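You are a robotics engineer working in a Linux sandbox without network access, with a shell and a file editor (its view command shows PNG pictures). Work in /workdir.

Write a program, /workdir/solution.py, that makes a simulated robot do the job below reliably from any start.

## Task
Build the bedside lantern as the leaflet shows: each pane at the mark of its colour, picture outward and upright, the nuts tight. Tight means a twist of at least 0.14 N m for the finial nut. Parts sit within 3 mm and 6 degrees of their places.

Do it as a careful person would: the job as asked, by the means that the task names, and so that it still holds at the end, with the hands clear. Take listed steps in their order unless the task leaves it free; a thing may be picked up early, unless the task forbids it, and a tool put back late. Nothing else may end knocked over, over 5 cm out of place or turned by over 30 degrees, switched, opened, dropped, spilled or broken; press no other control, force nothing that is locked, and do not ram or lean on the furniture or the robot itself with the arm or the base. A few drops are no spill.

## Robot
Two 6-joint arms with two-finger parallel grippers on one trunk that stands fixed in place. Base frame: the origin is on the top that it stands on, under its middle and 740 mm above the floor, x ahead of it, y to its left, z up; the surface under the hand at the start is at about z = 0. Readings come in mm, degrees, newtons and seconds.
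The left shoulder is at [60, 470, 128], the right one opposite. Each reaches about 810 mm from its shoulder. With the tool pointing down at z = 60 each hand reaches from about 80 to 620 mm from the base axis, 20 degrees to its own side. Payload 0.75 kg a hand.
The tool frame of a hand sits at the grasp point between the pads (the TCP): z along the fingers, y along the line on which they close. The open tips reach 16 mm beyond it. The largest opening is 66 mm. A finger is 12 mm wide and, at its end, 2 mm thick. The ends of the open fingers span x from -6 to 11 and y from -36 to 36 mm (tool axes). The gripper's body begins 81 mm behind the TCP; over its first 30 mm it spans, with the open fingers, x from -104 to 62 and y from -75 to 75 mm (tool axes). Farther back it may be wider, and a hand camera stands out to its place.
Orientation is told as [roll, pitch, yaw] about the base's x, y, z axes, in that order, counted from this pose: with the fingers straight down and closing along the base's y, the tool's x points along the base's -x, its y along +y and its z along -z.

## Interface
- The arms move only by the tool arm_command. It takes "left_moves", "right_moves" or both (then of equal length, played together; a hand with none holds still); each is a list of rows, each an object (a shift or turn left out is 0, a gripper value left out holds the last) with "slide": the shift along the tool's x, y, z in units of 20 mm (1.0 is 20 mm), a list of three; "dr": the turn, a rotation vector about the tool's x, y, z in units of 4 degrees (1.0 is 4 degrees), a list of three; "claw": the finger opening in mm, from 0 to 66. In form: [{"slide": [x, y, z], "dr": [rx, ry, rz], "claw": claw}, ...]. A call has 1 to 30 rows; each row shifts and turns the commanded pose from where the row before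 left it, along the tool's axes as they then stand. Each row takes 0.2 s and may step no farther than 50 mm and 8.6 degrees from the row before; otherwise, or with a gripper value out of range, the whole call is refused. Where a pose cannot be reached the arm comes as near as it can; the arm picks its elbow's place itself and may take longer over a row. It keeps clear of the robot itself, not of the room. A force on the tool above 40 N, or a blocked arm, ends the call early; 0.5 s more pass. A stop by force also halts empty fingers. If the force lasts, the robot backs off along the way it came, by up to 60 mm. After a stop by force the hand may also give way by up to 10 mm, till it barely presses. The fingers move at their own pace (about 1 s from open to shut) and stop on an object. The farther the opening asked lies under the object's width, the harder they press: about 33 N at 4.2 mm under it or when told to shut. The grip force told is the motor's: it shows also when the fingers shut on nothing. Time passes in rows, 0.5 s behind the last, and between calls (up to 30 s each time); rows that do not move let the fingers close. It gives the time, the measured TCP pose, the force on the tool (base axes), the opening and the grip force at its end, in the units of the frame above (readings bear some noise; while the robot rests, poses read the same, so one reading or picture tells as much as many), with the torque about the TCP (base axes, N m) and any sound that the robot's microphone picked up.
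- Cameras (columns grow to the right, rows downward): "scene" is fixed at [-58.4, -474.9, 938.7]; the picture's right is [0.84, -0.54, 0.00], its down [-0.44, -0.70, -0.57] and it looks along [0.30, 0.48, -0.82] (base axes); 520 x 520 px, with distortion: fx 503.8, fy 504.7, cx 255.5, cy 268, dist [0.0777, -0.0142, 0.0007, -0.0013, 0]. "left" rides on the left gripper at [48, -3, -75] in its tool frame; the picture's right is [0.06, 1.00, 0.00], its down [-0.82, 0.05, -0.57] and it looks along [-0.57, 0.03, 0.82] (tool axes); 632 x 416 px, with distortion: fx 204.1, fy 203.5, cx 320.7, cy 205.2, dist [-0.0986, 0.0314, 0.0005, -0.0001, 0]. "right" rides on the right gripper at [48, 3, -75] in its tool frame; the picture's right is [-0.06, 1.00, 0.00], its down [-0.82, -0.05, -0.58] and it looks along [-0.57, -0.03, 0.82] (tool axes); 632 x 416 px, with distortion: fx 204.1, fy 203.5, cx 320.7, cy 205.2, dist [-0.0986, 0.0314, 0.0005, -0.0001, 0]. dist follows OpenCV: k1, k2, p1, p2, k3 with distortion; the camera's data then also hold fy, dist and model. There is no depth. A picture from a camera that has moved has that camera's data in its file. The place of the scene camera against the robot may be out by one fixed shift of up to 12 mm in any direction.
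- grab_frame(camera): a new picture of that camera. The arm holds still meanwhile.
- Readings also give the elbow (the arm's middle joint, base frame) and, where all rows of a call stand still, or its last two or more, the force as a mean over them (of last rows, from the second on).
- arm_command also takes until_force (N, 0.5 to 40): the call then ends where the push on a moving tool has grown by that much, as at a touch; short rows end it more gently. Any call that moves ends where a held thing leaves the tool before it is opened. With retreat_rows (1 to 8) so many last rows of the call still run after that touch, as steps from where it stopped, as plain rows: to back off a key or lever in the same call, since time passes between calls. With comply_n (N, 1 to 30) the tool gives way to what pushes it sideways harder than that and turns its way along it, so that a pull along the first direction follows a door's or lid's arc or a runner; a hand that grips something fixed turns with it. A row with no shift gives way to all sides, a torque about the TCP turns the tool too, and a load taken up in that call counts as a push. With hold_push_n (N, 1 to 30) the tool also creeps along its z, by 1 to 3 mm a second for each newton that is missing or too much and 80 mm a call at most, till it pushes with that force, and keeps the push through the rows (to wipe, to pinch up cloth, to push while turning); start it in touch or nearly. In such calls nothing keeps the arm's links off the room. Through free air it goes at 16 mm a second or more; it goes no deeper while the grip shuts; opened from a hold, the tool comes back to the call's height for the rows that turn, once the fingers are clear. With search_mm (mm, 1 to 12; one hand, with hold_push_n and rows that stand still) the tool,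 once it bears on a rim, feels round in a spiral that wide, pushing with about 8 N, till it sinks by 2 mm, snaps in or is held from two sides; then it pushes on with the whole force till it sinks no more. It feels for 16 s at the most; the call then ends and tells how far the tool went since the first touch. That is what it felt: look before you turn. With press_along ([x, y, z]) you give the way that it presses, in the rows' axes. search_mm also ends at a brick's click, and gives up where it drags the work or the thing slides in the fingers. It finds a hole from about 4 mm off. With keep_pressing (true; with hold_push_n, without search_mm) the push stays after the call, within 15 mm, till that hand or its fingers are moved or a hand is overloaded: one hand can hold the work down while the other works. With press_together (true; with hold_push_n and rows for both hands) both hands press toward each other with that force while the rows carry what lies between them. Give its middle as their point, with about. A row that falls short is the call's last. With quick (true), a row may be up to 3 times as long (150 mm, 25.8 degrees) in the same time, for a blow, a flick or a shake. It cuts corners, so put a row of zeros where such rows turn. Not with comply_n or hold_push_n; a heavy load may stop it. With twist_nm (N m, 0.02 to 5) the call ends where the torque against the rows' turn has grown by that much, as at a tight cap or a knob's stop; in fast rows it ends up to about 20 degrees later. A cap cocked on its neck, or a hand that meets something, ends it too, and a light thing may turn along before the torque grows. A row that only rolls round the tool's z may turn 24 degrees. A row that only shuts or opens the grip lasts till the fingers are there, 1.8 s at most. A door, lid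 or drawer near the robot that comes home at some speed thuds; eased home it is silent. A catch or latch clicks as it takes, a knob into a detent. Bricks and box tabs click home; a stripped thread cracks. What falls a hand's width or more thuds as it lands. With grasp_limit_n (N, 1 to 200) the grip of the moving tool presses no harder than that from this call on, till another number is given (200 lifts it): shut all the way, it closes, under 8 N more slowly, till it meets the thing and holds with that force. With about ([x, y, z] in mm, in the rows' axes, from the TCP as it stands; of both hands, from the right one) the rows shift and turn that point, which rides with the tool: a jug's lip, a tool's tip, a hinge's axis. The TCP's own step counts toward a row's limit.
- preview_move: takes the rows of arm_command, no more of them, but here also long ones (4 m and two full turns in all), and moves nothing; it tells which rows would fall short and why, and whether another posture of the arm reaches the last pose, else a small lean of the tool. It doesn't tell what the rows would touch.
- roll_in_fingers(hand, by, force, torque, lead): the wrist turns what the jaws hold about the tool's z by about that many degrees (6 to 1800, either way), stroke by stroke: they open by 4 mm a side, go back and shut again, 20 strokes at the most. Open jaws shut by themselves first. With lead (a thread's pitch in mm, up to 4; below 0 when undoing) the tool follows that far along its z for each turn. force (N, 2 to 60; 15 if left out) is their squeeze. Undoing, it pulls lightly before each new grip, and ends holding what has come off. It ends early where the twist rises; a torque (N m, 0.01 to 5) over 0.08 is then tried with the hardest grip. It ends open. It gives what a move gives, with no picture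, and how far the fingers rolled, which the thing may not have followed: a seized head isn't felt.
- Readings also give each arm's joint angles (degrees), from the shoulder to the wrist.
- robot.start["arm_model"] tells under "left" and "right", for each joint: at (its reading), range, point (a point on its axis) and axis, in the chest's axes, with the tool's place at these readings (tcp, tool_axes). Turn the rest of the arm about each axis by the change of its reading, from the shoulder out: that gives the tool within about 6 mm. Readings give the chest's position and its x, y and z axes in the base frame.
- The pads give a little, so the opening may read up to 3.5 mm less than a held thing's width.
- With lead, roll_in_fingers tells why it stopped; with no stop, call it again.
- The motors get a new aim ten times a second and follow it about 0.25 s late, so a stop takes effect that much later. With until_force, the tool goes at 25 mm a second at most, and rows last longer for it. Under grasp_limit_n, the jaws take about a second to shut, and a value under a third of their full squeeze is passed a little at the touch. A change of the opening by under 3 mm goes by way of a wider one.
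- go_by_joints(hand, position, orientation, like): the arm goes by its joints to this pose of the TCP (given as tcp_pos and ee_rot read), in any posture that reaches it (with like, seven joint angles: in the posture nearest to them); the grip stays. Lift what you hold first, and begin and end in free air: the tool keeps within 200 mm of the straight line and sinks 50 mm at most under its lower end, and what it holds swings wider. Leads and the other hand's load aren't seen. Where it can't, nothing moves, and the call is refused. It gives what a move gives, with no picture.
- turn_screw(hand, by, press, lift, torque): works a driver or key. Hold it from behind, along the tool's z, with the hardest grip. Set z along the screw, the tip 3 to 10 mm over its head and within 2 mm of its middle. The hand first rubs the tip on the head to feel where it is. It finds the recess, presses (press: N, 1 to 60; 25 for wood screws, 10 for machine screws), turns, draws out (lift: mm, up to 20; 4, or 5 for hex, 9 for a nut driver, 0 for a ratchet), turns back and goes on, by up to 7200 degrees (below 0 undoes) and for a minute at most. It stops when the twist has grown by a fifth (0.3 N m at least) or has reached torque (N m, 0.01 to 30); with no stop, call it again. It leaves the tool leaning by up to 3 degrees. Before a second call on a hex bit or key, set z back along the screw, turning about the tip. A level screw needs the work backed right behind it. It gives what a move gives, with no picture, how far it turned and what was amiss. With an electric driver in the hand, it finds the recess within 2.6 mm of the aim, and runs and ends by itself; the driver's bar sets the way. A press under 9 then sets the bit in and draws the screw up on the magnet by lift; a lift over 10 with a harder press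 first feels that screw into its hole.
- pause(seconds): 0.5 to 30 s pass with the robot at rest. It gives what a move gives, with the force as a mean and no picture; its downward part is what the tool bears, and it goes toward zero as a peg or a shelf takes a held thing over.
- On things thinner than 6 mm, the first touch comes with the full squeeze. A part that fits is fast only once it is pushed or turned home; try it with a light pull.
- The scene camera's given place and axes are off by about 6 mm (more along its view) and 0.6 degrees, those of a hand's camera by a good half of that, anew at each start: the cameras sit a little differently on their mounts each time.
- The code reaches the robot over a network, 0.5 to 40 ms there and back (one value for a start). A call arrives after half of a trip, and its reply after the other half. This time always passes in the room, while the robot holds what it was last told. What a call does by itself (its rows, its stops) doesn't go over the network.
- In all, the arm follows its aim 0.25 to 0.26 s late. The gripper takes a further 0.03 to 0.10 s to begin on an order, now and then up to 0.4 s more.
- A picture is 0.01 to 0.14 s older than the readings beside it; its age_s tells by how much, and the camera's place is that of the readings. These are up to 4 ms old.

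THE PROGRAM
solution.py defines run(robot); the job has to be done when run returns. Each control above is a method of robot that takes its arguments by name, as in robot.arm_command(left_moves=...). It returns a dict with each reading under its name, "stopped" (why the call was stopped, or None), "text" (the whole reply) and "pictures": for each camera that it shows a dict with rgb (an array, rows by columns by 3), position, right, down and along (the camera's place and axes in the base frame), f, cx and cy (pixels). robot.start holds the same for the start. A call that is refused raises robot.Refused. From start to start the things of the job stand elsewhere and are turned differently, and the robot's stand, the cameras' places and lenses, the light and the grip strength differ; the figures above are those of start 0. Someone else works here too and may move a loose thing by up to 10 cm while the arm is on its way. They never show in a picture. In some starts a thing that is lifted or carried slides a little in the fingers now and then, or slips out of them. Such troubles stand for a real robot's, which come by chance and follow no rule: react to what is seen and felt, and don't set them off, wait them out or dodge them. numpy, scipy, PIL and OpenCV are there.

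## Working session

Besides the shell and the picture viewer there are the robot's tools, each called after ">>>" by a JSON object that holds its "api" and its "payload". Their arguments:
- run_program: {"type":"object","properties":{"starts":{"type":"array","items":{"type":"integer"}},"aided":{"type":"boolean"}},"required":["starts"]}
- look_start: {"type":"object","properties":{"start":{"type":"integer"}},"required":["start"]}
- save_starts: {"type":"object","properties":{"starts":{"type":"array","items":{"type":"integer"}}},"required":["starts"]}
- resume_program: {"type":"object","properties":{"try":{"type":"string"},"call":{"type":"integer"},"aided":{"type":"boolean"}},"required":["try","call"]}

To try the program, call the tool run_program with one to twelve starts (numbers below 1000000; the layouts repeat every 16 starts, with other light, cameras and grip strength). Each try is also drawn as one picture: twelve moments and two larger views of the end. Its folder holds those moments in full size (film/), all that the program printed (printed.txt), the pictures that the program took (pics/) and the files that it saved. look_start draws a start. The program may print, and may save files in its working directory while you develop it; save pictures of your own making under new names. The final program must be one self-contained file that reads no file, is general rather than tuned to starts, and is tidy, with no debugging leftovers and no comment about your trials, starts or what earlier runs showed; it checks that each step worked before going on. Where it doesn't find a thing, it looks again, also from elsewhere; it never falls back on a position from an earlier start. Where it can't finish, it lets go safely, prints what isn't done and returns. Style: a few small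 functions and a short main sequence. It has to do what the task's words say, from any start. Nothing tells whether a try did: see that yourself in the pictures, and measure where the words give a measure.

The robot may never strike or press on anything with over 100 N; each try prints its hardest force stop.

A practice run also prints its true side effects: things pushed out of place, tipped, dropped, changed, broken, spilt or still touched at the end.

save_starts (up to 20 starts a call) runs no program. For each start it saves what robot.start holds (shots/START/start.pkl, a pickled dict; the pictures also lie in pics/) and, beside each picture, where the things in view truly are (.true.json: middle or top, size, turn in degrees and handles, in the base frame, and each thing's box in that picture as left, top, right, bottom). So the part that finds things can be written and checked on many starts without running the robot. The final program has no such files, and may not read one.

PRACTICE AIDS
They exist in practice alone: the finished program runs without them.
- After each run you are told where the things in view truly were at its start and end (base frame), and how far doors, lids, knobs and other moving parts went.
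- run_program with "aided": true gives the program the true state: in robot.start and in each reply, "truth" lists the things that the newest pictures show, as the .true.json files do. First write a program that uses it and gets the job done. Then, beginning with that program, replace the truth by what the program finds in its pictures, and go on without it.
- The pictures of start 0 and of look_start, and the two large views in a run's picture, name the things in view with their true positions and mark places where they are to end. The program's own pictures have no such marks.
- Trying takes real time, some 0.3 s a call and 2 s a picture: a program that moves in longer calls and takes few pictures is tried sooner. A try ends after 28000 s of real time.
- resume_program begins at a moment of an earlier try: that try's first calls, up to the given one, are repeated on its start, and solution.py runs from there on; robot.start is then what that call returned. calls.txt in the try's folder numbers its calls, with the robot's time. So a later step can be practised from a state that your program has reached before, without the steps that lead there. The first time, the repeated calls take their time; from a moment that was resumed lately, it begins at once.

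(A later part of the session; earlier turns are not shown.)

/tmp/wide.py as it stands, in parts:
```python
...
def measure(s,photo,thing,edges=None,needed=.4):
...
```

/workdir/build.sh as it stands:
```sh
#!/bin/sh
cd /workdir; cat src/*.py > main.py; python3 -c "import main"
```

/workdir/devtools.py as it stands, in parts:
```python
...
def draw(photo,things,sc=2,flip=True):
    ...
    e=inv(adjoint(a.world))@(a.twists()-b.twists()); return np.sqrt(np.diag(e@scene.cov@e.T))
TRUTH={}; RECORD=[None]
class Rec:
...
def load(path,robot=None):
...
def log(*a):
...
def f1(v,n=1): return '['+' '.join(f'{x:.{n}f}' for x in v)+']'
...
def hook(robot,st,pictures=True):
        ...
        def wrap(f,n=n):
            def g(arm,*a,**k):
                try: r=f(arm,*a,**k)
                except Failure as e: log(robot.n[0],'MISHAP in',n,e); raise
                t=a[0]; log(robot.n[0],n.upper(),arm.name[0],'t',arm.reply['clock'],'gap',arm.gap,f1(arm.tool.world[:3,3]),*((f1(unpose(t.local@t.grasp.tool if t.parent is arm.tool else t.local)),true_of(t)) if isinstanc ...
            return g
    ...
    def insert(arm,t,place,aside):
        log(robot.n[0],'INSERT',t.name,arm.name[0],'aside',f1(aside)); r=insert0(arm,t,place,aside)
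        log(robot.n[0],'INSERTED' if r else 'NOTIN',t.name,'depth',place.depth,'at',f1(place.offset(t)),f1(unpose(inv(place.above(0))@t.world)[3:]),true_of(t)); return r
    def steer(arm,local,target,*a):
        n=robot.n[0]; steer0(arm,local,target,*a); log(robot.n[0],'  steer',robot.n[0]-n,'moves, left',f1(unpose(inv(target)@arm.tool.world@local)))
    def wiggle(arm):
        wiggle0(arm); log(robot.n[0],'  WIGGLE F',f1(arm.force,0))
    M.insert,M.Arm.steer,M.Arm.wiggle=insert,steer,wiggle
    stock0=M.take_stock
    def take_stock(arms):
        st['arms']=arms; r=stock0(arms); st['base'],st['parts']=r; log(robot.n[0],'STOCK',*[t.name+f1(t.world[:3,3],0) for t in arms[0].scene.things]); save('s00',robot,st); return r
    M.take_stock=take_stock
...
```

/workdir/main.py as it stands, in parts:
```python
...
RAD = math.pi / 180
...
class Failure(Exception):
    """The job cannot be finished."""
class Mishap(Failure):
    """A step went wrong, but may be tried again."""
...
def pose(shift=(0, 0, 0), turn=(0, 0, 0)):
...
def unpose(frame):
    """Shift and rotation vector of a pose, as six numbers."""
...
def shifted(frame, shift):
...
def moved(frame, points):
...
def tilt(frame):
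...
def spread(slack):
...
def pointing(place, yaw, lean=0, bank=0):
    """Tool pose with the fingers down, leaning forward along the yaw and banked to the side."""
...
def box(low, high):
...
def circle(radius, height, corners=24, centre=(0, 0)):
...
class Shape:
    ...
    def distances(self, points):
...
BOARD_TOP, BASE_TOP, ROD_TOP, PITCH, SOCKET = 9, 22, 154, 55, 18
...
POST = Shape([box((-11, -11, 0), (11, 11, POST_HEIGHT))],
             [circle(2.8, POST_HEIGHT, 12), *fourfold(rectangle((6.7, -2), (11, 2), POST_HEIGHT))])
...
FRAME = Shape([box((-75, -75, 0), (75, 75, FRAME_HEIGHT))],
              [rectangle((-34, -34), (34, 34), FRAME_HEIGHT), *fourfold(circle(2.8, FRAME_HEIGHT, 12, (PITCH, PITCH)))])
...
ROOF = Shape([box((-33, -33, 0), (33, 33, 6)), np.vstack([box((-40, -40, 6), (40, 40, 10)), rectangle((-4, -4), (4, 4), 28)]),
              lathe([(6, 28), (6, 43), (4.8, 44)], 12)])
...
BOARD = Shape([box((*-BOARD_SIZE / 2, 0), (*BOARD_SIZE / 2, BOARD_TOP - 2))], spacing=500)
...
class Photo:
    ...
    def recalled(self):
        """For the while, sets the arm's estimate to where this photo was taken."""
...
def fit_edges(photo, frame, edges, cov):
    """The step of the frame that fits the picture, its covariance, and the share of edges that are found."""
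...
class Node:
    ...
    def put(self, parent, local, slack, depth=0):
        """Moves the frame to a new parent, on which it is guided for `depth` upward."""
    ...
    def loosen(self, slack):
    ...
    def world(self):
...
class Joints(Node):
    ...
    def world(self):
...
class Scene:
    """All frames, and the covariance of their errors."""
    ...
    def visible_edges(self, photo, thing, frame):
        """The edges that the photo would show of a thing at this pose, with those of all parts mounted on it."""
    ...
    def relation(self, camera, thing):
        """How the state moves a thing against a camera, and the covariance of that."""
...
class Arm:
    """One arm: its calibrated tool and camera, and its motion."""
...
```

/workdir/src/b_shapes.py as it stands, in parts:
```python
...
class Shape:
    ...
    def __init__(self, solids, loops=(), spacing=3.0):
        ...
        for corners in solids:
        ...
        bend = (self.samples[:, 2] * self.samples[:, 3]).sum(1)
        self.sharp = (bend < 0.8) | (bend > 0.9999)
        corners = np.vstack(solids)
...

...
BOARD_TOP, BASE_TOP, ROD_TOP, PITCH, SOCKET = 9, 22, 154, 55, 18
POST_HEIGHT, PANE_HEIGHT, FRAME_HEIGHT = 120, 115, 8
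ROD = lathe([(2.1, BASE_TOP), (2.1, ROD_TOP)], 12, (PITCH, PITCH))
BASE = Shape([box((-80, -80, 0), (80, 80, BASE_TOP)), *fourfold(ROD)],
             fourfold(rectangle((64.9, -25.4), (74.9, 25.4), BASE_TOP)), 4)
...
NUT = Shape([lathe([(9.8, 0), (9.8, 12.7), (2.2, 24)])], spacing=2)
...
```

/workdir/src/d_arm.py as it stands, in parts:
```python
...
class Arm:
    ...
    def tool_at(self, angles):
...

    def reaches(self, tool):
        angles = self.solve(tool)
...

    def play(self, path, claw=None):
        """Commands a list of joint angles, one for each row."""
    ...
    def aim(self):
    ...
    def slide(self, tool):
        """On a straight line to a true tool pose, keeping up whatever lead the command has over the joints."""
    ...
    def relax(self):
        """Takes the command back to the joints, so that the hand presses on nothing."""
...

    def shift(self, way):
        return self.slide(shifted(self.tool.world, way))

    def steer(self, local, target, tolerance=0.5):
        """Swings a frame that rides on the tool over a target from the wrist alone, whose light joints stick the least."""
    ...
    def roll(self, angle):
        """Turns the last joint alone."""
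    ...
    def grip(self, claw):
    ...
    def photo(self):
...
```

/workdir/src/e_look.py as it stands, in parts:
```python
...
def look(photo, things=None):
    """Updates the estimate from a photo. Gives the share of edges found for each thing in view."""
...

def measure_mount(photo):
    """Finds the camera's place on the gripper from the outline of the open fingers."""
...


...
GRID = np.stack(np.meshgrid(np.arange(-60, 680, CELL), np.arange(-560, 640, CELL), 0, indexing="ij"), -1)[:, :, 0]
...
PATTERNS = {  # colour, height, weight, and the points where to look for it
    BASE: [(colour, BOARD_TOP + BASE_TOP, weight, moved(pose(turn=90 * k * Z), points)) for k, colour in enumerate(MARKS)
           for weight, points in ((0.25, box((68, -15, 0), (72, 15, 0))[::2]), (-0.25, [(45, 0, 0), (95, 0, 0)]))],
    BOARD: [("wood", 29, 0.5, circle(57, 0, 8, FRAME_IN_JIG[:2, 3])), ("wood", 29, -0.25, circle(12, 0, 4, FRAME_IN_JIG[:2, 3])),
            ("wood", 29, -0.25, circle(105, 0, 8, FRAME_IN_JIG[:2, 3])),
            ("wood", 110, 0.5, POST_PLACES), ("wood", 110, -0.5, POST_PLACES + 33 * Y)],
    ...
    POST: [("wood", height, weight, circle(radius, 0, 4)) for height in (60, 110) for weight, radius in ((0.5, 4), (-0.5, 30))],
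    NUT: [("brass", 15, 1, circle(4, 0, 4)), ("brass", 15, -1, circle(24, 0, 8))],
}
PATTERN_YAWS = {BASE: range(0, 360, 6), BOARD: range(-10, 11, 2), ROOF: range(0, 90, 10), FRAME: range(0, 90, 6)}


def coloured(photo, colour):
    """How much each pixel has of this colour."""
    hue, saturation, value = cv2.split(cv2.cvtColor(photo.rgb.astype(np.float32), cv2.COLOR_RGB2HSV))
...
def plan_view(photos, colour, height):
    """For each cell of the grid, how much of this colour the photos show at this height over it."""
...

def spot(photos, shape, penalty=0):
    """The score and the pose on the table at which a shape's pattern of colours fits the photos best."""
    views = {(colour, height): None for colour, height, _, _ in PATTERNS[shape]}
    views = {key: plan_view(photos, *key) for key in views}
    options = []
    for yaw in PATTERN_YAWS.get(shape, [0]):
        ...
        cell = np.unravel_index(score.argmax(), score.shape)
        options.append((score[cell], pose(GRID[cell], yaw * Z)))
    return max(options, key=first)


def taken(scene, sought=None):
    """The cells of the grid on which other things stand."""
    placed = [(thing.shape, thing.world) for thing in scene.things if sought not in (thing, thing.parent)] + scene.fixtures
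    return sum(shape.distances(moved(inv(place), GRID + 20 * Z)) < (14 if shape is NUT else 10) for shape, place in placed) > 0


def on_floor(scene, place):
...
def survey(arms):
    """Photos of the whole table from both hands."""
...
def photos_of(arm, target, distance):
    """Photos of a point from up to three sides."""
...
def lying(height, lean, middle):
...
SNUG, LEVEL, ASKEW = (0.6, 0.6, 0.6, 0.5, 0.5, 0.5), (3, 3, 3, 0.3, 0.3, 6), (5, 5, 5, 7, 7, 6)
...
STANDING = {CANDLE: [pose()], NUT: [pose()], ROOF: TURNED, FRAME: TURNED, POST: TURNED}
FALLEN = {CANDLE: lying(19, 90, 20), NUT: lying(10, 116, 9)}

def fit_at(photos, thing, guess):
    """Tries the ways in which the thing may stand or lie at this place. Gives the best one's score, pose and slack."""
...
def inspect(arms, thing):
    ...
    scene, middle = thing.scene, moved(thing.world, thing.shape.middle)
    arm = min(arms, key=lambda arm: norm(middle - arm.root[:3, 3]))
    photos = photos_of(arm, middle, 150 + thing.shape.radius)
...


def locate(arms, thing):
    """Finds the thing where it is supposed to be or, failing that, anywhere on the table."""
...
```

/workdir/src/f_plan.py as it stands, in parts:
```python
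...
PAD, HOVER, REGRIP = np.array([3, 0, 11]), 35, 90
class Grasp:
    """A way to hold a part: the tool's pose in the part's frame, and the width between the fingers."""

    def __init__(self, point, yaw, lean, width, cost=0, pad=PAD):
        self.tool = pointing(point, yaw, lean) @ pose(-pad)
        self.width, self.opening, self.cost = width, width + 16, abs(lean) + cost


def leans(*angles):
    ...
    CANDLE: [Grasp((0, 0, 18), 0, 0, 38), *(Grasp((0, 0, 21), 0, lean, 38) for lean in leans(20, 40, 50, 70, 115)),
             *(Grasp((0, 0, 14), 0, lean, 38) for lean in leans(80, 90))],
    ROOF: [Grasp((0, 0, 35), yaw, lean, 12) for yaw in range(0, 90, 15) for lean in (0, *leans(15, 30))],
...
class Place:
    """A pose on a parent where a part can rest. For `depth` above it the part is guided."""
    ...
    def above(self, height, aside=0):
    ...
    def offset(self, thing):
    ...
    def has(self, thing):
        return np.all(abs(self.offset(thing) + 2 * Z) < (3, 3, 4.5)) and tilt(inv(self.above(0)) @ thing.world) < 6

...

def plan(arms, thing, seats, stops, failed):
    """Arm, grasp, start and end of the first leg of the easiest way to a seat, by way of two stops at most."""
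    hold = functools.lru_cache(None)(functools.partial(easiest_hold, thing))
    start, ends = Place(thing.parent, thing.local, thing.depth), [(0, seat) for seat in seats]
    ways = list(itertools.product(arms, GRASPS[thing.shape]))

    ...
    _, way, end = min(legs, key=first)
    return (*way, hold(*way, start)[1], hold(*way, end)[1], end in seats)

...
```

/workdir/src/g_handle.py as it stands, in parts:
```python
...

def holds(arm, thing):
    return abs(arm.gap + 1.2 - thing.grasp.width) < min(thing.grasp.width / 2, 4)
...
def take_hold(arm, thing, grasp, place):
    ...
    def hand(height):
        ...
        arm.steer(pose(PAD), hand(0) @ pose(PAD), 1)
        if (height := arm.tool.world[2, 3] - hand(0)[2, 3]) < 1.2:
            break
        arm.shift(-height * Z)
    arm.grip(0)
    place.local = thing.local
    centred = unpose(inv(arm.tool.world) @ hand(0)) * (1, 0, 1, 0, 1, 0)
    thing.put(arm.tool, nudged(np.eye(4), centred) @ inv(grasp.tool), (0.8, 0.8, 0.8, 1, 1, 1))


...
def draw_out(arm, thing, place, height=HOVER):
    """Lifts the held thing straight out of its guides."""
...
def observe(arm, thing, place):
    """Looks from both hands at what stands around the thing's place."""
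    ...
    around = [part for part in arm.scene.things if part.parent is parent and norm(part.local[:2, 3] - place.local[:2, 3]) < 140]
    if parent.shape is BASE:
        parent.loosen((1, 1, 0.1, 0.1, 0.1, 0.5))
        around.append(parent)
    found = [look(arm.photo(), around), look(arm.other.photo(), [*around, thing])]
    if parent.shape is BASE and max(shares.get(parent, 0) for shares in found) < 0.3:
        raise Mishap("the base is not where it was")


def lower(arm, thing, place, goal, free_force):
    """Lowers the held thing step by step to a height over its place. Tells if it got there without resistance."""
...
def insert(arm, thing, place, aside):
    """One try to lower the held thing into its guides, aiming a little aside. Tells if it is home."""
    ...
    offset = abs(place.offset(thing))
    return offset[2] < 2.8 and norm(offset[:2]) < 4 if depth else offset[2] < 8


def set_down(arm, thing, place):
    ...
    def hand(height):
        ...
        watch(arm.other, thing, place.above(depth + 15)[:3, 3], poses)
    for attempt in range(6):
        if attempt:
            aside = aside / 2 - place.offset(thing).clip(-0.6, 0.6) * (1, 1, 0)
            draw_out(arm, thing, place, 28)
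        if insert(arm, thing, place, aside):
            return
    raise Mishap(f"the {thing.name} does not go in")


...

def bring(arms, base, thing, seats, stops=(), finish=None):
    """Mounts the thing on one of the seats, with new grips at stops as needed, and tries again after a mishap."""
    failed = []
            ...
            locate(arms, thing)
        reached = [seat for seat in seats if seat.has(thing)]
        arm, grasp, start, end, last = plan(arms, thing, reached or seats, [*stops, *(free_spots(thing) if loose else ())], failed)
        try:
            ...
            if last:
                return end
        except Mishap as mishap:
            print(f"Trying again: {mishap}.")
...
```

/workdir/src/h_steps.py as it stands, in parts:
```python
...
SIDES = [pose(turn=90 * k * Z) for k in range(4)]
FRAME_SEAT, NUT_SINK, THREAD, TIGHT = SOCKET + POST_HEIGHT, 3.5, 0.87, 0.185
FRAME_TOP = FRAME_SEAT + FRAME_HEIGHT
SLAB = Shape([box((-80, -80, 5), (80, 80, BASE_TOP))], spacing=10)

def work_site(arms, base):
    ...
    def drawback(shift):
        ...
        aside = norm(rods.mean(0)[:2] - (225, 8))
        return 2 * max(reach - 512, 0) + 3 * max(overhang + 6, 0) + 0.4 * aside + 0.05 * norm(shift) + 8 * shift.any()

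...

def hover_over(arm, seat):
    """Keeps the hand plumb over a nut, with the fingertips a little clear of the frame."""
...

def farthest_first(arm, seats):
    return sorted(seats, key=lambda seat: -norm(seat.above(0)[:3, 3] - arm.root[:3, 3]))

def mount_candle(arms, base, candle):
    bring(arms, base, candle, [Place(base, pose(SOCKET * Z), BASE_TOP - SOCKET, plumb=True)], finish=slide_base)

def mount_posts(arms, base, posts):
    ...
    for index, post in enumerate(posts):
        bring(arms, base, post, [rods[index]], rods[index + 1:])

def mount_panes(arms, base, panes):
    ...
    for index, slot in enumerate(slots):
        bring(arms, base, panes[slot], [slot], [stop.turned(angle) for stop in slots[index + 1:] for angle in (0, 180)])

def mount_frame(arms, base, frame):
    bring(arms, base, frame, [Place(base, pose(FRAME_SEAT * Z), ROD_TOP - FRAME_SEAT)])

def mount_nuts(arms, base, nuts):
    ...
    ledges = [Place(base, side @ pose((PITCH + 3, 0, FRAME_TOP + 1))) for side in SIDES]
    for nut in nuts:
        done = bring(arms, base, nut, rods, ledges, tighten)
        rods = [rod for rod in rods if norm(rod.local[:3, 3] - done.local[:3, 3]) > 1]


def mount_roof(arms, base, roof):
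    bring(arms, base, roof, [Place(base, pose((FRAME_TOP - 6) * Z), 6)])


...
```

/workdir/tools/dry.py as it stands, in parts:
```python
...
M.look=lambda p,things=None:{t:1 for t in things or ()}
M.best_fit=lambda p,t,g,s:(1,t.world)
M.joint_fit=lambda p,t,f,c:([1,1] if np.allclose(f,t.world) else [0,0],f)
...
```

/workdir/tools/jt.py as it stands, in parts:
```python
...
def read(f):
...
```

```bash
cd /workdir && export OMP_NUM_THREADS=1 && cp -r src old/src8 && python3 - <<'E'
import re
def sub(f,a,b,n=1):
    s=open('src/'+f).read(); assert s.count(a)>=1,(f,a); assert n!=1 or s.count(a)==1,(f,a,s.count(a)); open('src/'+f,'w').write(s.replace(a,b))
sub('b_shapes.py','(bend < 0.8) |','(bend < 0.75) |')
# arm: press
sub('d_arm.py','''    def shift(self, way):''','''    def press(self, push):
        """Bears straight down with about this force, from the shoulder and the elbow alone."""
        for _ in range(3):
            if abs(push - self.force[2]) > 2.5:
                self.play([self.aim + np.clip(push - self.force[2], -15, 15) * np.array([0, 0.08, 0.04, 0, 0, 0])])

    def shift(self, way):''')
# look: track
sub('e_look.py','''def measure_mount(photo):''','''PLAY_OF_BASE = {0: np.zeros(6), 0.04: (3, 3, 0.5, 0.7, 0.7, 2), 0.08: (7, 7, 1, 1.5, 1.5, 4), 0.16: (15, 15, 1, 1.5, 1.5, 10)}


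def track(photo, base):
    """Measures the base, which may have slid or tipped as far as a better fit makes up for. Tells if it is seen."""
    scene, edges = base.scene, base.scene.visible_edges(photo, base, base.world)
    frame, cov = inv(photo.eye) @ base.world, scene.relation(photo.arm.camera, base)[1]
    best = 0, np.zeros(6)
    for handicap, slack in PLAY_OF_BASE.items():
        if len(edges) > 120 and best[0] + handicap < 0.87:
            best = max(best, (fit_edges(photo, frame, edges, cov + spread(slack))[2] - handicap, slack), key=first)
    base.loosen(best[1] if best[0] > 0.5 else np.zeros(6))
    return (scene.measure(photo, base, edges, 0.52) or 0) >= 0.52


def measure_mount(photo):''')
sub('g_handle.py','''    if parent.shape is BASE:
        parent.loosen((1, 1, 0.1, 0.1, 0.1, 0.5))
        around.append(parent)
    found = [look(arm.photo(), around), look(arm.other.photo(), [*around, thing])]
    if parent.shape is BASE and max(shares.get(parent, 0) for shares in found) < 0.3:
        raise Mishap("the base is not where it was")
''','''    photos = [arm.photo(), arm.other.photo()]
    if parent.shape is BASE:
        parent.loosen((1, 1, 0.1, 0.1, 0.1, 0.5))
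        if not any([track(photo, parent) for photo in photos]):
            raise Mishap("the base is not where it was")
    look(photos[0], around)
    look(photos[1], [*around, thing])
''')
sub('g_handle.py','''        if (height := arm.tool.world[2, 3] - hand(0)[2, 3]) < 1.2:
            break
        arm.shift(-height * Z)
    arm.grip(0)
''','''        if (height := arm.tool.world[2, 3] - hand(0)[2, 3]) < 1.2:
            break
        arm.shift(-height * Z)
        if arm.force[2] > 11 or not arm.in_step:  # a fingertip has touched down
            arm.relax()
            break
    arm.grip(0)
''')
sub('g_handle.py','''    return offset[2] < 2.8 and norm(offset[:2]) < 4 if depth else offset[2] < 8
''','''    return offset[2] < 2.8 and norm(offset[:2]) < (6 if depth > 100 else 4) if depth else offset[2] < 8


def feel_frame(arm, nut, seat):
    """Touches the top frame beside a rod with the held nut. Gives the joint angles at the touch."""
    beside = Place(seat.parent, pose((*seat.local[:2, 3] * (0.62, 0.95), FRAME_TOP)) @ pose(turn=unpose(seat.local)[3:]))
    observe(arm, nut, beside)
    arm.slide(beside.above(18) @ inv(nut.local))
    lower(arm, nut, beside, -10, 5)
    arm.press(PUSH)
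    angles = arm.joints.angles
    draw_out(arm, nut, beside, 30)
    return angles


def on_thread(arm, seat, touch):
    """Tells if the rod has entered the held nut, by how much higher the hand stands than at the touch of the frame."""
    arm.press(PUSH)
    rise = (arm.tool.world - arm.tool_at(touch))[:3, 3] @ seat.parent.world[:3, 2]
    return abs(FRAME_TOP + rise - seat.local[2, 3]) < NUT_SINK / 2 + 0.2
''')
sub('g_handle.py','''    for attempt in range(6):
        if attempt:
            aside = aside / 2 - place.offset(thing).clip(-0.6, 0.6) * (1, 1, 0)
            draw_out(arm, thing, place, 28)
        if insert(arm, thing, place, aside):
            return
''','''    for attempt in range(6):
        if attempt:
            aside = aside / 2 - place.offset(thing).clip(-0.6, 0.6) * (1, 1, 0)
            draw_out(arm, thing, place, 28)
        touch = feel_frame(arm, thing, place) if depth and thing.shape is NUT else None
        if insert(arm, thing, place, aside) and (touch is None or on_thread(arm, place, touch)):
            return
''')
sub('b_shapes.py','''POST_HEIGHT, PANE_HEIGHT, FRAME_HEIGHT = 120, 115, 8
''','''POST_HEIGHT, PANE_HEIGHT, FRAME_HEIGHT, NUT_SINK, THREAD = 120, 115, 8, 3.3, 0.87
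FRAME_SEAT = SOCKET + POST_HEIGHT
FRAME_TOP = FRAME_SEAT + FRAME_HEIGHT
''')
sub('h_steps.py','''FRAME_SEAT, NUT_SINK, THREAD, TIGHT = SOCKET + POST_HEIGHT, 3.5, 0.87, 0.185
FRAME_TOP = FRAME_SEAT + FRAME_HEIGHT
''','''TIGHT, NUT_GRIP = 0.185, pose((1.3, 0, 10))
''')
sub('g_handle.py','''def holds(arm, thing):''','''PUSH = 13


def holds(arm, thing):''')
sub('f_plan.py','''cost=0, pad=PAD):
        self.tool = pointing(point, yaw, lean) @ pose(-pad)''','''cost=0, pad=PAD, roll=0):
        self.tool = pointing(point, yaw, lean) @ pose(turn=roll * Z) @ pose(-pad)''')
sub('f_plan.py','''for lean in leans(80, 90))],''','''for lean in leans(80, 90)),
             *(Grasp((0, 0, 19), 0, 90, 38, 60, PAD + 13 * Z, roll) for roll in leans(90))],''')
sub('h_steps.py','2 * max(reach - 512, 0) + 3 * max(overhang + 6, 0)','3 * max(reach - 512, 0) + 2.5 * max(overhang + 13, 0)')
s=open('src/h_steps.py').read()
a=s.index('def hover_over'); b=s.index('def farthest_first')
s=s[:a]+'''def hover_around(arm, nut):
    """Keeps the open hand plumb around a nut on its rod, with the fingertips a little clear of the frame."""
    base = nut.parent
    for _ in range(4):
        tool = inv(base.world) @ arm.tool.world
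        pads, lean = (tool @ NUT_GRIP)[:3, 3], np.cross(tool[:3, 2], -Z) / RAD
        error = np.r_[nut.local[:2, 3], FRAME_TOP + 12] - pads
        if abs(error).max() < 2 and norm(lean) < 1:
            return
        arm.slide(base.world @ pose(pads + 0.8 * error, lean) @ pose(-pads) @ tool)


def new_stroke(arm, nut, seat, thread):
    """Lets go of a nut that has this much thread left, winds the wrist back and takes the nut again."""
    base = seat.parent
    arm.relax()
    arm.grip(36)
    nut.put(base, shifted(seat.local, (FRAME_TOP + max(thread, 0) - seat.local[2, 3]) * Z), np.divide(SNUG, 2))
    if moved(inv(base.world), arm.tool.world[:3, 3])[2] < FRAME_TOP + 19:
        arm.shift(4 * Z)
    arm.roll(-160)
    base.loosen((2, 2, 0.1, 0.1, 0.1, 1.5))
    if not any(track(hand.photo(), base) for hand in (arm, arm.other)):
        raise Mishap("the base is not where it was")
    hover_around(arm, nut)
    pads = arm.tool.world @ NUT_GRIP
    arm.steer(NUT_GRIP, shifted(pads, nut.world[:3, 3] - pads[:3, 3]), 0.8)
    arm.grip(0)
    if not holds(arm, nut):
        raise Mishap("the nut is not between the fingers")


def tighten(arm, nut, seat):
    """Turns the nut down in strokes of the last joint, quickly at first, then feeling for its resistance.

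    The hand bears down meanwhile, or else the nut would draw the lantern's corner up and the lantern would wander.
    """
    thread, twists = min(seat.offset(nut)[2] + seat.local[2, 3] - FRAME_TOP, 5.2), [0, 0, 0]
    for _ in range(12):
        arm.press(PUSH)
        extra = np.zeros(4)
        while arm.aim[5] < 159 and extra[-4:].mean() < TIGHT and sum(extra[-10:] > 0.14) < 8:
            step = min(320 if thread > 2.2 else 5 if extra[-3:].max() > 0.08 else 15, 160 - arm.aim[5])
            turned = arm.roll(arm.aim[5] + step)
            thread -= turned * step / 360 * THREAD
            if not turned or not holds(arm, nut) or moved(inv(seat.parent.world), arm.tool.world[:3, 3])[2] < FRAME_TOP + 17.5:
                break
            twists.append(arm.twist)
            extra = np.r_[extra, arm.twist - np.percentile(twists, 30)]
        else:
            if arm.aim[5] < 159 and thread < 1.5:
                nut.put(seat.parent, shifted(seat.local, (FRAME_TOP - seat.local[2, 3]) * Z), SNUG)
                return
        new_stroke(arm, nut, seat, thread)
    raise Mishap("a nut turns without getting tight")


'''+s[b:]
open('src/h_steps.py','w').write(s)
sub('h_steps.py','''    for nut in nuts:
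        done = bring(arms, base, nut, rods, ledges, tighten)
        rods = [rod for rod in rods if norm(rod.local[:3, 3] - done.local[:3, 3]) > 1]
''','''    while rods:  # the rod that is hardest to reach first
        rod = max(rods, key=lambda rod: min(arm.range_to(rod.above(0)) for arm in arms))
        arm = min(arms, key=lambda arm: arm.range_to(rod.above(0)))
        nut = min((nut for nut in nuts if nut.parent is not base), key=lambda nut: arm.range_to(nut.world))
        bring(arms, base, nut, rod, ledges, tighten)
        rods.remove(rod)
''')
sub('d_arm.py','''    def reaches(self, tool):''','''    def range_to(self, frame):
        return norm((frame - self.root)[:2, 3])

    def reaches(self, tool):''')
sub('h_steps.py','key=lambda seat: -norm(seat.above(0)[:3, 3] - arm.root[:3, 3]))','key=lambda seat: -arm.range_to(seat.above(0)))')
sub('e_look.py','''    arm = min(arms, key=lambda arm: norm(middle - arm.root[:3, 3]))''','''    arm = min(arms, key=lambda arm: arm.range_to(pose(middle)))''')
# a single seat per part
sub('h_steps.py','[Place(base, pose(SOCKET * Z), BASE_TOP - SOCKET, plumb=True)]','Place(base, pose(SOCKET * Z), BASE_TOP - SOCKET, plumb=True)')
sub('h_steps.py','[rods[index]], rods','rods[index], rods')
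sub('h_steps.py','panes[slot], [slot], [','panes[slot], slot, [')
sub('h_steps.py','[Place(base, pose(FRAME_SEAT * Z), ROD_TOP - FRAME_SEAT)]','Place(base, pose(FRAME_SEAT * Z), ROD_TOP - FRAME_SEAT)')
sub('h_steps.py','''    bring(arms, base, roof, [Place(base, pose((FRAME_TOP - 6) * Z), 6)])
''','''    seat = Place(base, pose((FRAME_TOP - 6) * Z), 6)
    for _ in range(4):
        bring(arms, base, roof, seat)
        locate(arms, base)
        locate(arms, roof)
        if seat.has(roof):
            return
        print("Trying again: the roof is not seated.")
    raise Failure("the roof does not sit in the top frame")
''')
sub('f_plan.py','def plan(arms, thing, seats, stops, failed):','def plan(arms, thing, seat, stops, failed):')
sub('f_plan.py','easiest way to a seat,','easiest way to the seat,')
sub('f_plan.py','[(0, seat) for seat in seats]','[(0, seat)]')
sub('f_plan.py','end in seats)','end is seat)')
sub('f_plan.py','tilt(inv(self.above(0)) @ thing.world) < 6','tilt(inv(self.above(0)) @ thing.world) < (3 if thing.shape.radius > 40 else 8)')
sub('g_handle.py','''thing, seats, stops=(), finish=None):
    """Mounts the thing on one of the seats,''','''thing, seat, stops=(), finish=None):
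    """Mounts the thing on its seat,''')
sub('g_handle.py','''        reached = [seat for seat in seats if seat.has(thing)]
        arm, grasp, start, end, last = plan(arms, thing, reached or seats, [''','''        reached = seat.has(thing)
        arm, grasp, start, end, last = plan(arms, thing, seat, [''')
sub('g_handle.py','''                return end
''','''                return
''')
E
./build.sh; grep -n "def inspect" -A22 src/e_look.py | head -5
```

```text
258:def inspect(arms, thing):
259-    """Looks closely at the thing's supposed place and around it, and finds how it stands or lies. Tells if it is there."""
260-    scene, middle = thing.scene, moved(thing.world, thing.shape.middle)
261-    arm = min(arms, key=lambda arm: arm.range_to(pose(middle)))
262-    photos = photos_of(arm, middle, 150 + thing.shape.radius)
```

```bash
cd /workdir && export OMP_NUM_THREADS=1 && python3 - <<'E'
def sub(f,a,b,n=1):
    s=open('src/'+f).read(); assert s.count(a)>=1,(f,a); assert n!=1 or s.count(a)==1,(f,a,s.count(a)); open('src/'+f,'w').write(s.replace(a,b))
s=open('src/e_look.py').read()
a=s.index('    scene, edges = base.scene, base.scene.visible'); b=s.index('def measure_mount')
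s=s[:a]+'''    scene, edges, best = base.scene, base.scene.visible_edges(photo, base, base.world), (0.5, np.zeros(6))
    with photo.recalled():
        frame, cov = inv(photo.eye) @ base.world, scene.relation(photo.arm.camera, base)[1]
        for handicap, slack in PLAY_OF_BASE.items():
            if len(edges) > 120 and best[0] + handicap < 0.87:
                best = max(best, (fit_edges(photo, frame, edges, cov + spread(slack))[2] - handicap, slack), key=first)
        base.loosen(best[1])
        return (scene.measure(photo, base, edges, 0.5) or 0) >= 0.5


'''+s[b:]
open('src/e_look.py','w').write(s)
sub('g_handle.py','''    beside = Place(seat.parent, pose((*seat.local[:2, 3] * (0.62, 0.95), FRAME_TOP)) @ pose(turn=unpose(seat.local)[3:]))
''','''    beside = Place(seat.parent, shifted(seat.local, seat.local[:3, 3] * (-0.38, -0.05, -1) + FRAME_TOP * Z))
''')
sub('g_handle.py','draw_out(arm, nut, beside, 30)','draw_out(arm, nut, beside)')
sub('h_steps.py','''[0, 0, 0]
    for _ in range(12):''','''[0, 0, 0]
    arm.relax()
    for _ in range(12):''')
sub('h_steps.py','''        locate(arms, base)
        locate(arms, roof)''','''        locate(arms, roof)''')
sub('e_look.py','''    NUT: [("brass", 15, 1, circle(4, 0, 4)), ("brass", 15, -1, circle(24, 0, 8))],
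}
PATTERN_YAWS = {BASE: range(0, 360, 6), BOARD: range(-10, 11, 2), ROOF: range(0, 90, 10), FRAME: range(0, 90, 6)}
''','''    NUT: [("brass", 15, 1, circle(4, 0, 4)), ("brass", 15, -1, circle(24, 0, 8))],
    "lying post": [("wood", 24, 1, [(x, 0, 0) for x in range(-48, 49, 16)]), ("wood", 24, -0.6, box((-40, -30, 0), (40, 30, 0))),
                   ("wood", 24, -0.4, [(-78, 0, 0), (78, 0, 0)])],
}
PATTERN_YAWS = {BASE: range(0, 360, 6), BOARD: range(-10, 11, 2), ROOF: range(0, 90, 10), FRAME: range(0, 90, 6),
                "lying post": range(0, 180, 6)}
''')
sub('e_look.py','''def spot(photos, shape, penalty=0):
    """The score and the pose on the table at which a shape's pattern of colours fits the photos best."""
    views = {(colour, height): None for colour, height, _, _ in PATTERNS[shape]}
    views = {key: plan_view(photos, *key) for key in views}
''','''def spot(photos, shape, penalty=0, level=0):
    """The score and the pose on the table, or at a level over it, at which a shape's pattern of colours fits best."""
    keys = {(colour, height) for colour, height, _, _ in PATTERNS[shape]}
    views = {(colour, height): plan_view(photos, colour, height + level) for colour, height in keys}
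''')
sub('e_look.py','options.append((score[cell], pose(GRID[cell], yaw * Z)))','options.append((score[cell], pose(GRID[cell] + level * Z, yaw * Z)))')
sub('e_look.py','NUT: lying(10, 116, 9)}','NUT: lying(10, 116, 9), POST: lying(11, 90, 60)}')
s=open('src/e_look.py').read()
a=s.index('def inspect(')
s=s[:a]+'''def whereabouts(photos, thing, barred):
    """Poses at which the photos suggest that a thing has got to: on the table or, for a nut, on the top frame."""
    scene = thing.scene
    patterns = [POST, "lying post"] if thing.shape is POST else [thing.shape] if thing.shape in PATTERNS else []
    places = [on_floor(scene, spot(photos, pattern, barred | taken(scene, thing))[1]) for pattern in patterns]
    for frame in (other.world for other in scene.things if other.shape is FRAME and thing.shape is NUT):
        level = frame[2, 3] + FRAME_HEIGHT
        beyond = FRAME.distances(moved(inv(frame), GRID + level * Z)) > 2
        score, place = spot(photos, NUT, barred | beyond | taken(scene, thing, level + 12), level - BOARD_TOP / 2)
        places += [shifted(place, BOARD_TOP / 2 * Z)] * int(score > 0.3)
    return places


def inspect(arms, thing):
    """Looks closely at the thing's supposed place and around it, and finds how it stands or lies. Tells if it is there."""
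    scene, middle = thing.scene, moved(thing.world, thing.shape.middle)
    arm = min(arms, key=lambda arm: arm.range_to(pose(middle)))
    photos = photos_of(arm, middle, 150 + thing.shape.radius)
    for photo in photos if thing.parent.shape is BASE else ():
        track(photo, thing.parent)
    found, frame, slack = fit_at(photos, thing, thing.world)
    for place in whereabouts(photos, thing, norm((GRID - middle)[..., :2], axis=-1) > 130) if found < 0.85 else ():
        spotted = fit_at(photos, thing, place)
        if spotted[0] > found + 0.07:
            found, frame, slack = spotted
    if found < 0.52:
        return False
    if norm(frame[:3, 3] - thing.world[:3, 3]) > 7:
        thing.parent, thing.depth = scene.table, 0
    thing.put(thing.parent, inv(thing.parent.world) @ frame, np.divide(slack, 3), thing.depth)
    for photo in photos:
        look(photo, [thing])
    return True


def locate(arms, thing):
    """Finds the thing where it is supposed to be or, failing that, anywhere on the table."""
    if inspect(arms, thing):
        return
    photos, barred = survey(arms), np.zeros(GRID.shape[:2], bool)
    for _ in range(3):
        for place in whereabouts(photos, thing, barred):
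            thing.put(thing.scene.table, place, ASKEW)
            if inspect(arms, thing):
                return
            barred |= norm((GRID - place[:3, 3])[..., :2], axis=-1) < 30
    raise Failure(f"the {thing.name} is not to be found")


'''
open('src/e_look.py','w').write(s)
sub('e_look.py','def taken(scene, sought=None):','def taken(scene, sought=None, height=20):')
sub('e_look.py','GRID + 20 * Z)) <','GRID + height * Z)) <')
E
./build.sh; grep -n "^def fit_at" -A14 src/e_look.py | tail -13
```

```text
249-    shape, fits = thing.shape, []
250-    ground = pose((*moved(guess, shape.middle)[:2], moved(guess, shape.points)[:, 2].min()))
251-    standing = [ground @ attitude for attitude in STANDING.get(shape, ())]
252-    fallen = [ground @ attitude for attitude in FALLEN.get(shape, ())]
253-    others = [(other.shape, other.world) for other in thing.scene.things if other.shape is shape and other is not thing]
254-    for frames, slack, bonus in (([guess, *standing, *fallen], ASKEW, 0), (standing, LEVEL, 0.07)):
255-        for shares, frame in (joint_fit(photos, thing, frame, spread(slack)) for frame in frames):
256-            possible = len(shares) > 1 and gap_among([(shape, frame)], others) > -3
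257-            fits.append((np.mean(shares) + bonus if possible else 0, frame, slack))
258-    return max(fits, key=first)
259-
260-
261-def whereabouts(photos, thing, barred):
```

```bash
cd /workdir && export OMP_NUM_THREADS=1 && python3 - <<'E'
s=open('devtools.py').read()
s=s.replace('''    stock0=M.take_stock
''','''    track0,thread0,tighten0=M.track,M.on_thread,M.tighten
    def track(photo,base):
        b=base.world; m0=M.Scene.measure; got=[]
        M.Scene.measure=lambda *a,**k:got.append(m0(*a,**k)) or got[-1]
        r=track0(photo,base); M.Scene.measure=m0
        log(robot.n[0],' track',photo.arm.name[0],'%.2f'%(got[0] or 0),f1(unpose(inv(b)@base.world)),'tilt %.1f'%tilt(base.world))
        if pictures and (not r or sys._getframe(1).f_code.co_name!='<listcomp>' and sys._getframe(1).f_code.co_name!='observe'): cv2.imwrite(f't{robot.n[0]:04d}{photo.arm.name[0]}.jpg',draw(photo,[base]),[cv2.IMWRITE_JPEG_QUALITY,80])
        return r
    def on_thread(arm,seat,touch):
        r=thread0(arm,seat,touch); log(robot.n[0],'THREAD',r,'rise %.1f'%((arm.tool.world-arm.tool_at(touch))[:3,3]@seat.parent.world[:3,2]),'F',f1(arm.force,0)); return r
    def tighten(arm,nut,seat):
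        keep=M.PUSH,M.NUT_GRIP
        if VARIANTS:
            st['v']=st.get('v',int(robot.start['left_tcp_pos'][0]*10))+1; v=VARIANTS[st['v']%len(VARIANTS)]; M.PUSH,M.NUT_GRIP=v[0],pose((v[1],0,10)); log(robot.n[0],'VARIANT',*v)
        try: return tighten0(arm,nut,seat)
        finally: M.PUSH,M.NUT_GRIP=keep
    M.track,M.on_thread,M.tighten=track,on_thread,tighten
    stock0=M.take_stock
''')
s=s.replace('TRUTH={}; RECORD=[None]','TRUTH={}; RECORD=[None]; VARIANTS=[]')
s=s.replace("log(robot.n[0],n.upper(),arm.name[0],'t',arm.reply['clock'],'gap',arm.gap,f1(arm.tool.world[:3,3]),","log(robot.n[0],n.upper(),arm.name[0],'t',arm.reply['clock'],'gap',arm.gap,f1(arm.tool.world[:3,3]),*(['ecc',f1(moved(inv(arm.tool.world)@t.world,(0,0,12))),'lean',f1((inv(arm.tool.world)@t.world)[:2,2]/RAD),'rod',f1(t.world[:2,3]),'yaw %.1f'%unpose(t.parent.world)[5]] if n=='new_stroke' else []),")
open('devtools.py','w').write(s)
s=open('tools/dry.py').read()
s=s.replace("M.best_fit=","M.track=lambda p,b:True; M.Arm.press=lambda a,p:None\nM.best_fit=")
open('tools/dry.py','w').write(s)
E
(python3 tools/dry.py 12 1 3 4 2 > /tmp/d1 2>&1 &  python3 tools/dry.py 14 10 8 13 0 > /tmp/d2 2>&1; wait); cat /tmp/d1 /tmp/d2 | sed 's/post:[^ ]* //g; s/\(green\|gree\|blue\|red\|yell\):[^ ]* //g'
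```

```text
Still running in the background as job /tmp/bash_jobs.1000/6f4c935156c1 (pid 9480).
```

```bash
sleep 60; cat /tmp/d1 /tmp/d2 | sed 's/post:[^ ]* //g; s/\(green\|gree\|blue\|red\|yell\):[^ ]* //g' | cut -c1-700
```

```text
12 cand:l-90/92>[350 57 29]lie(30s) cand:r+40/48>[160 -240 10](10s) cand:r-0/0 site[225 0][0 0] 0 31](3s) fram:r-0/0 nut:r-0/5>[167 0 156](5s) nut:l-0/38 REACH nut:r-0/63 nut:r-0/5>[167 0 156](6s) nut:l-0/38 nut:r-0/33 roof:r-15/0 NOWAYlphotos_of[140 153 270][256 46 291]28/-40 | The lantern is built.  1513 calls 1707s cpu 100s
1 cand:r-0/0>[120 -40 1] cand:l-0/0 site[269 176][-56 -24] fram:l-0/8 NOWAYlphotos_of[324 173 196][296 11 110]24/3 nut:l+20/2>[328 176 156](8s) nut:l-0/34 nut:r-0/0>[120 -40 1](7s) nut:l-0/34 nut:r-0/0>[120 -40 1](7s) nut:l-0/33 nut:r-116/39>[284 -127 24]lie(101s) nut:l+70/15>[212 176 156](104s) nut:l-0/33 roof:l-0/0 | The lantern is built.  1529 calls 1720s cpu 272s
3 cand:l-20/0>[120 -120 1](7s) NOWAYrphotos_of[135 -345 280][87 -143 131]34/-51 cand:r-0/13 site[245 8][-80 8] 63 27] 8 31] fram:r-0/0 nut:r-0/42 nut:r-0/13>[187 8 156](8s) nut:l-0/38 nut:r-0/32 REACH nut:r-0/13>[187 8 156](8s) nut:l-0/37 roof:r-15/0 NOWAYlphotos_of[160 161 270][274 56 291]28/-40 | The lantern is built.  1536 calls 1719s cpu 69s
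14 cand:r-40/10>[400 -80 10](6s) cand:r-0/0 site[258 -56][56 -56] -30 31] -30 31] fram:r-0/0 nut:r-0/79 nut:r-0/13>[120 80 1](11s) NOWAYlphotos_of[135 345 280][154 115 89]44/-41 nut:l-0/41 nut:r-0/35 nut:r-0/35 roof:r-0/4 NOWAYrphotos_of[261 -55 233][205 -73 291]27/1 | The lantern is built.  1502 calls 1692s cpu 65s
10 cand:r-0/45 site[261 3][-120 16] -32 27] 20 31] 20 31] fram:r-0/0 nut:r-20/0>[207 21 156](6s) nut:l-0/69 nut:r-0/33 nut:r-0/33 nut:r-20/0>[207 21 156](7s) nut:l-0/35 roof:r-15/13 NOWAYlphotos_of[352 153 270][290 51 291]29/-41 | The lantern is built.  1546 calls 1729s cpu 60s
8 cand:l-0/4 site[256 9][-96 -24] -1 31] fram:r-0/0 nut:r-0/67 nut:r-0/10>[202 -1 156](8s) nut:l-0/45 nut:r-0/32 REACH nut:r-0/10>[202 -1 156](8s) nut:l-0/45 roof:r+30/6 NOWAYlphotos_of[158 71 250][286 58 291]51/-35 | The lantern is built.  1459 calls 1620s cpu 58s
13 cand:r-0/12 site[261 1][88 8] -31 27] 20 31] 20 31] fram:r-0/0 nut:r-20/0>[203 21 156](7s) nut:l-0/75 nut:r-0/34 nut:r-116/0>[436 -353 24]lie(114s) nut:r+70/64>[236 -54 156](114s) nut:r-0/34 nut:r+20/16>[203 21 156](7s) nut:l-0/32 roof:r-15/10 NOWAYlphotos_of[172 153 271][285 48 291]29/-41 | The lantern is built.  1595 calls 1806s cpu 291s
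0 cand:r-0/13 site[273 27][0 0] fram:r-0/4 nut:r-0/56 nut:r-20/0>[216 39 156](9s) nut:l-0/43 nut:r-0/39 nut:r-20/0>[216 39 156](8s) nut:l-0/34 roof:r-15/12 NOWAYlphotos_of[276 202 270][298 77 291]28/-43 | The lantern is built.  1413 calls 1572s cpu 57s
```

```bash
cd /workdir; python3 -c "
import pickle;s=pickle.load(open('shots/0/start.pkl','rb'));m=s['arm_model']['left'];print([j['range'] for j in (m['joints'] if 'joints' in m else m.values()) if isinstance(j,dict) and 'range' in j] or m.keys())"; sleep 100; tail -n +4 /tmp/d1 | sed 's/post:[^ ]* //g; s/\(green\|gree\|blue\|red\|yell\):[^ ]* //g' | cut -c1-500; pgrep -f dry.py
```

```text
dict_keys(['at', 'range', 'point', 'axis', 'slides', 'tcp', 'tool_axes'])
4 cand:l-50/73>[240 -160 10](51s) NOWAYrphotos_of[135 -345 280][201 -169 140]26/-55 cand:r-0/13 site[245 8][-80 8] 63 27] 8 31] fram:r-0/0 nut:r-0/66 nut:r-0/13>[187 8 156](8s) nut:l-0/38 nut:r-0/32 REACH nut:r+70/100>[187 8 156](125s) nut:l-0/37 roof:r-15/1 NOWAYlphotos_of[335 158 270][274 55 291]29/-43 | The lantern is built.  1537 calls 1734s cpu 230s
9484
```

```bash
cd /workdir; python3 -c "
import pickle;s=pickle.load(open('shots/0/start.pkl','rb'));m=s['arm_model']['left'];print(m['range'])"; tail -n +5 /tmp/d1 | cut -c1-150
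cat > solution.py <<'E'
import sys; sys.path[:0]=['/workdir']
import devtools
devtools.VARIANTS[:]=[(13,1.3),(19,1.3),(13,0),(7,1.3)]
from devtools import full as run
E
```

```text
[[-175.0, 175.0], [-104.0, 70.0], [0.0, 0.0], [2.0, 178.0], [-175.0, 175.0], [-105.0, 126.0], [-175.0, 175.0]]
2 cand:r+40/14>[120 -200 1](29s) cand:r-0/5 site[261 15][0 0] post:l-30/94 post:l-20/18 post:l-10/12 post:l-0/7 gree:l-10/18>[206 15 31] gree:r-10/34 
```

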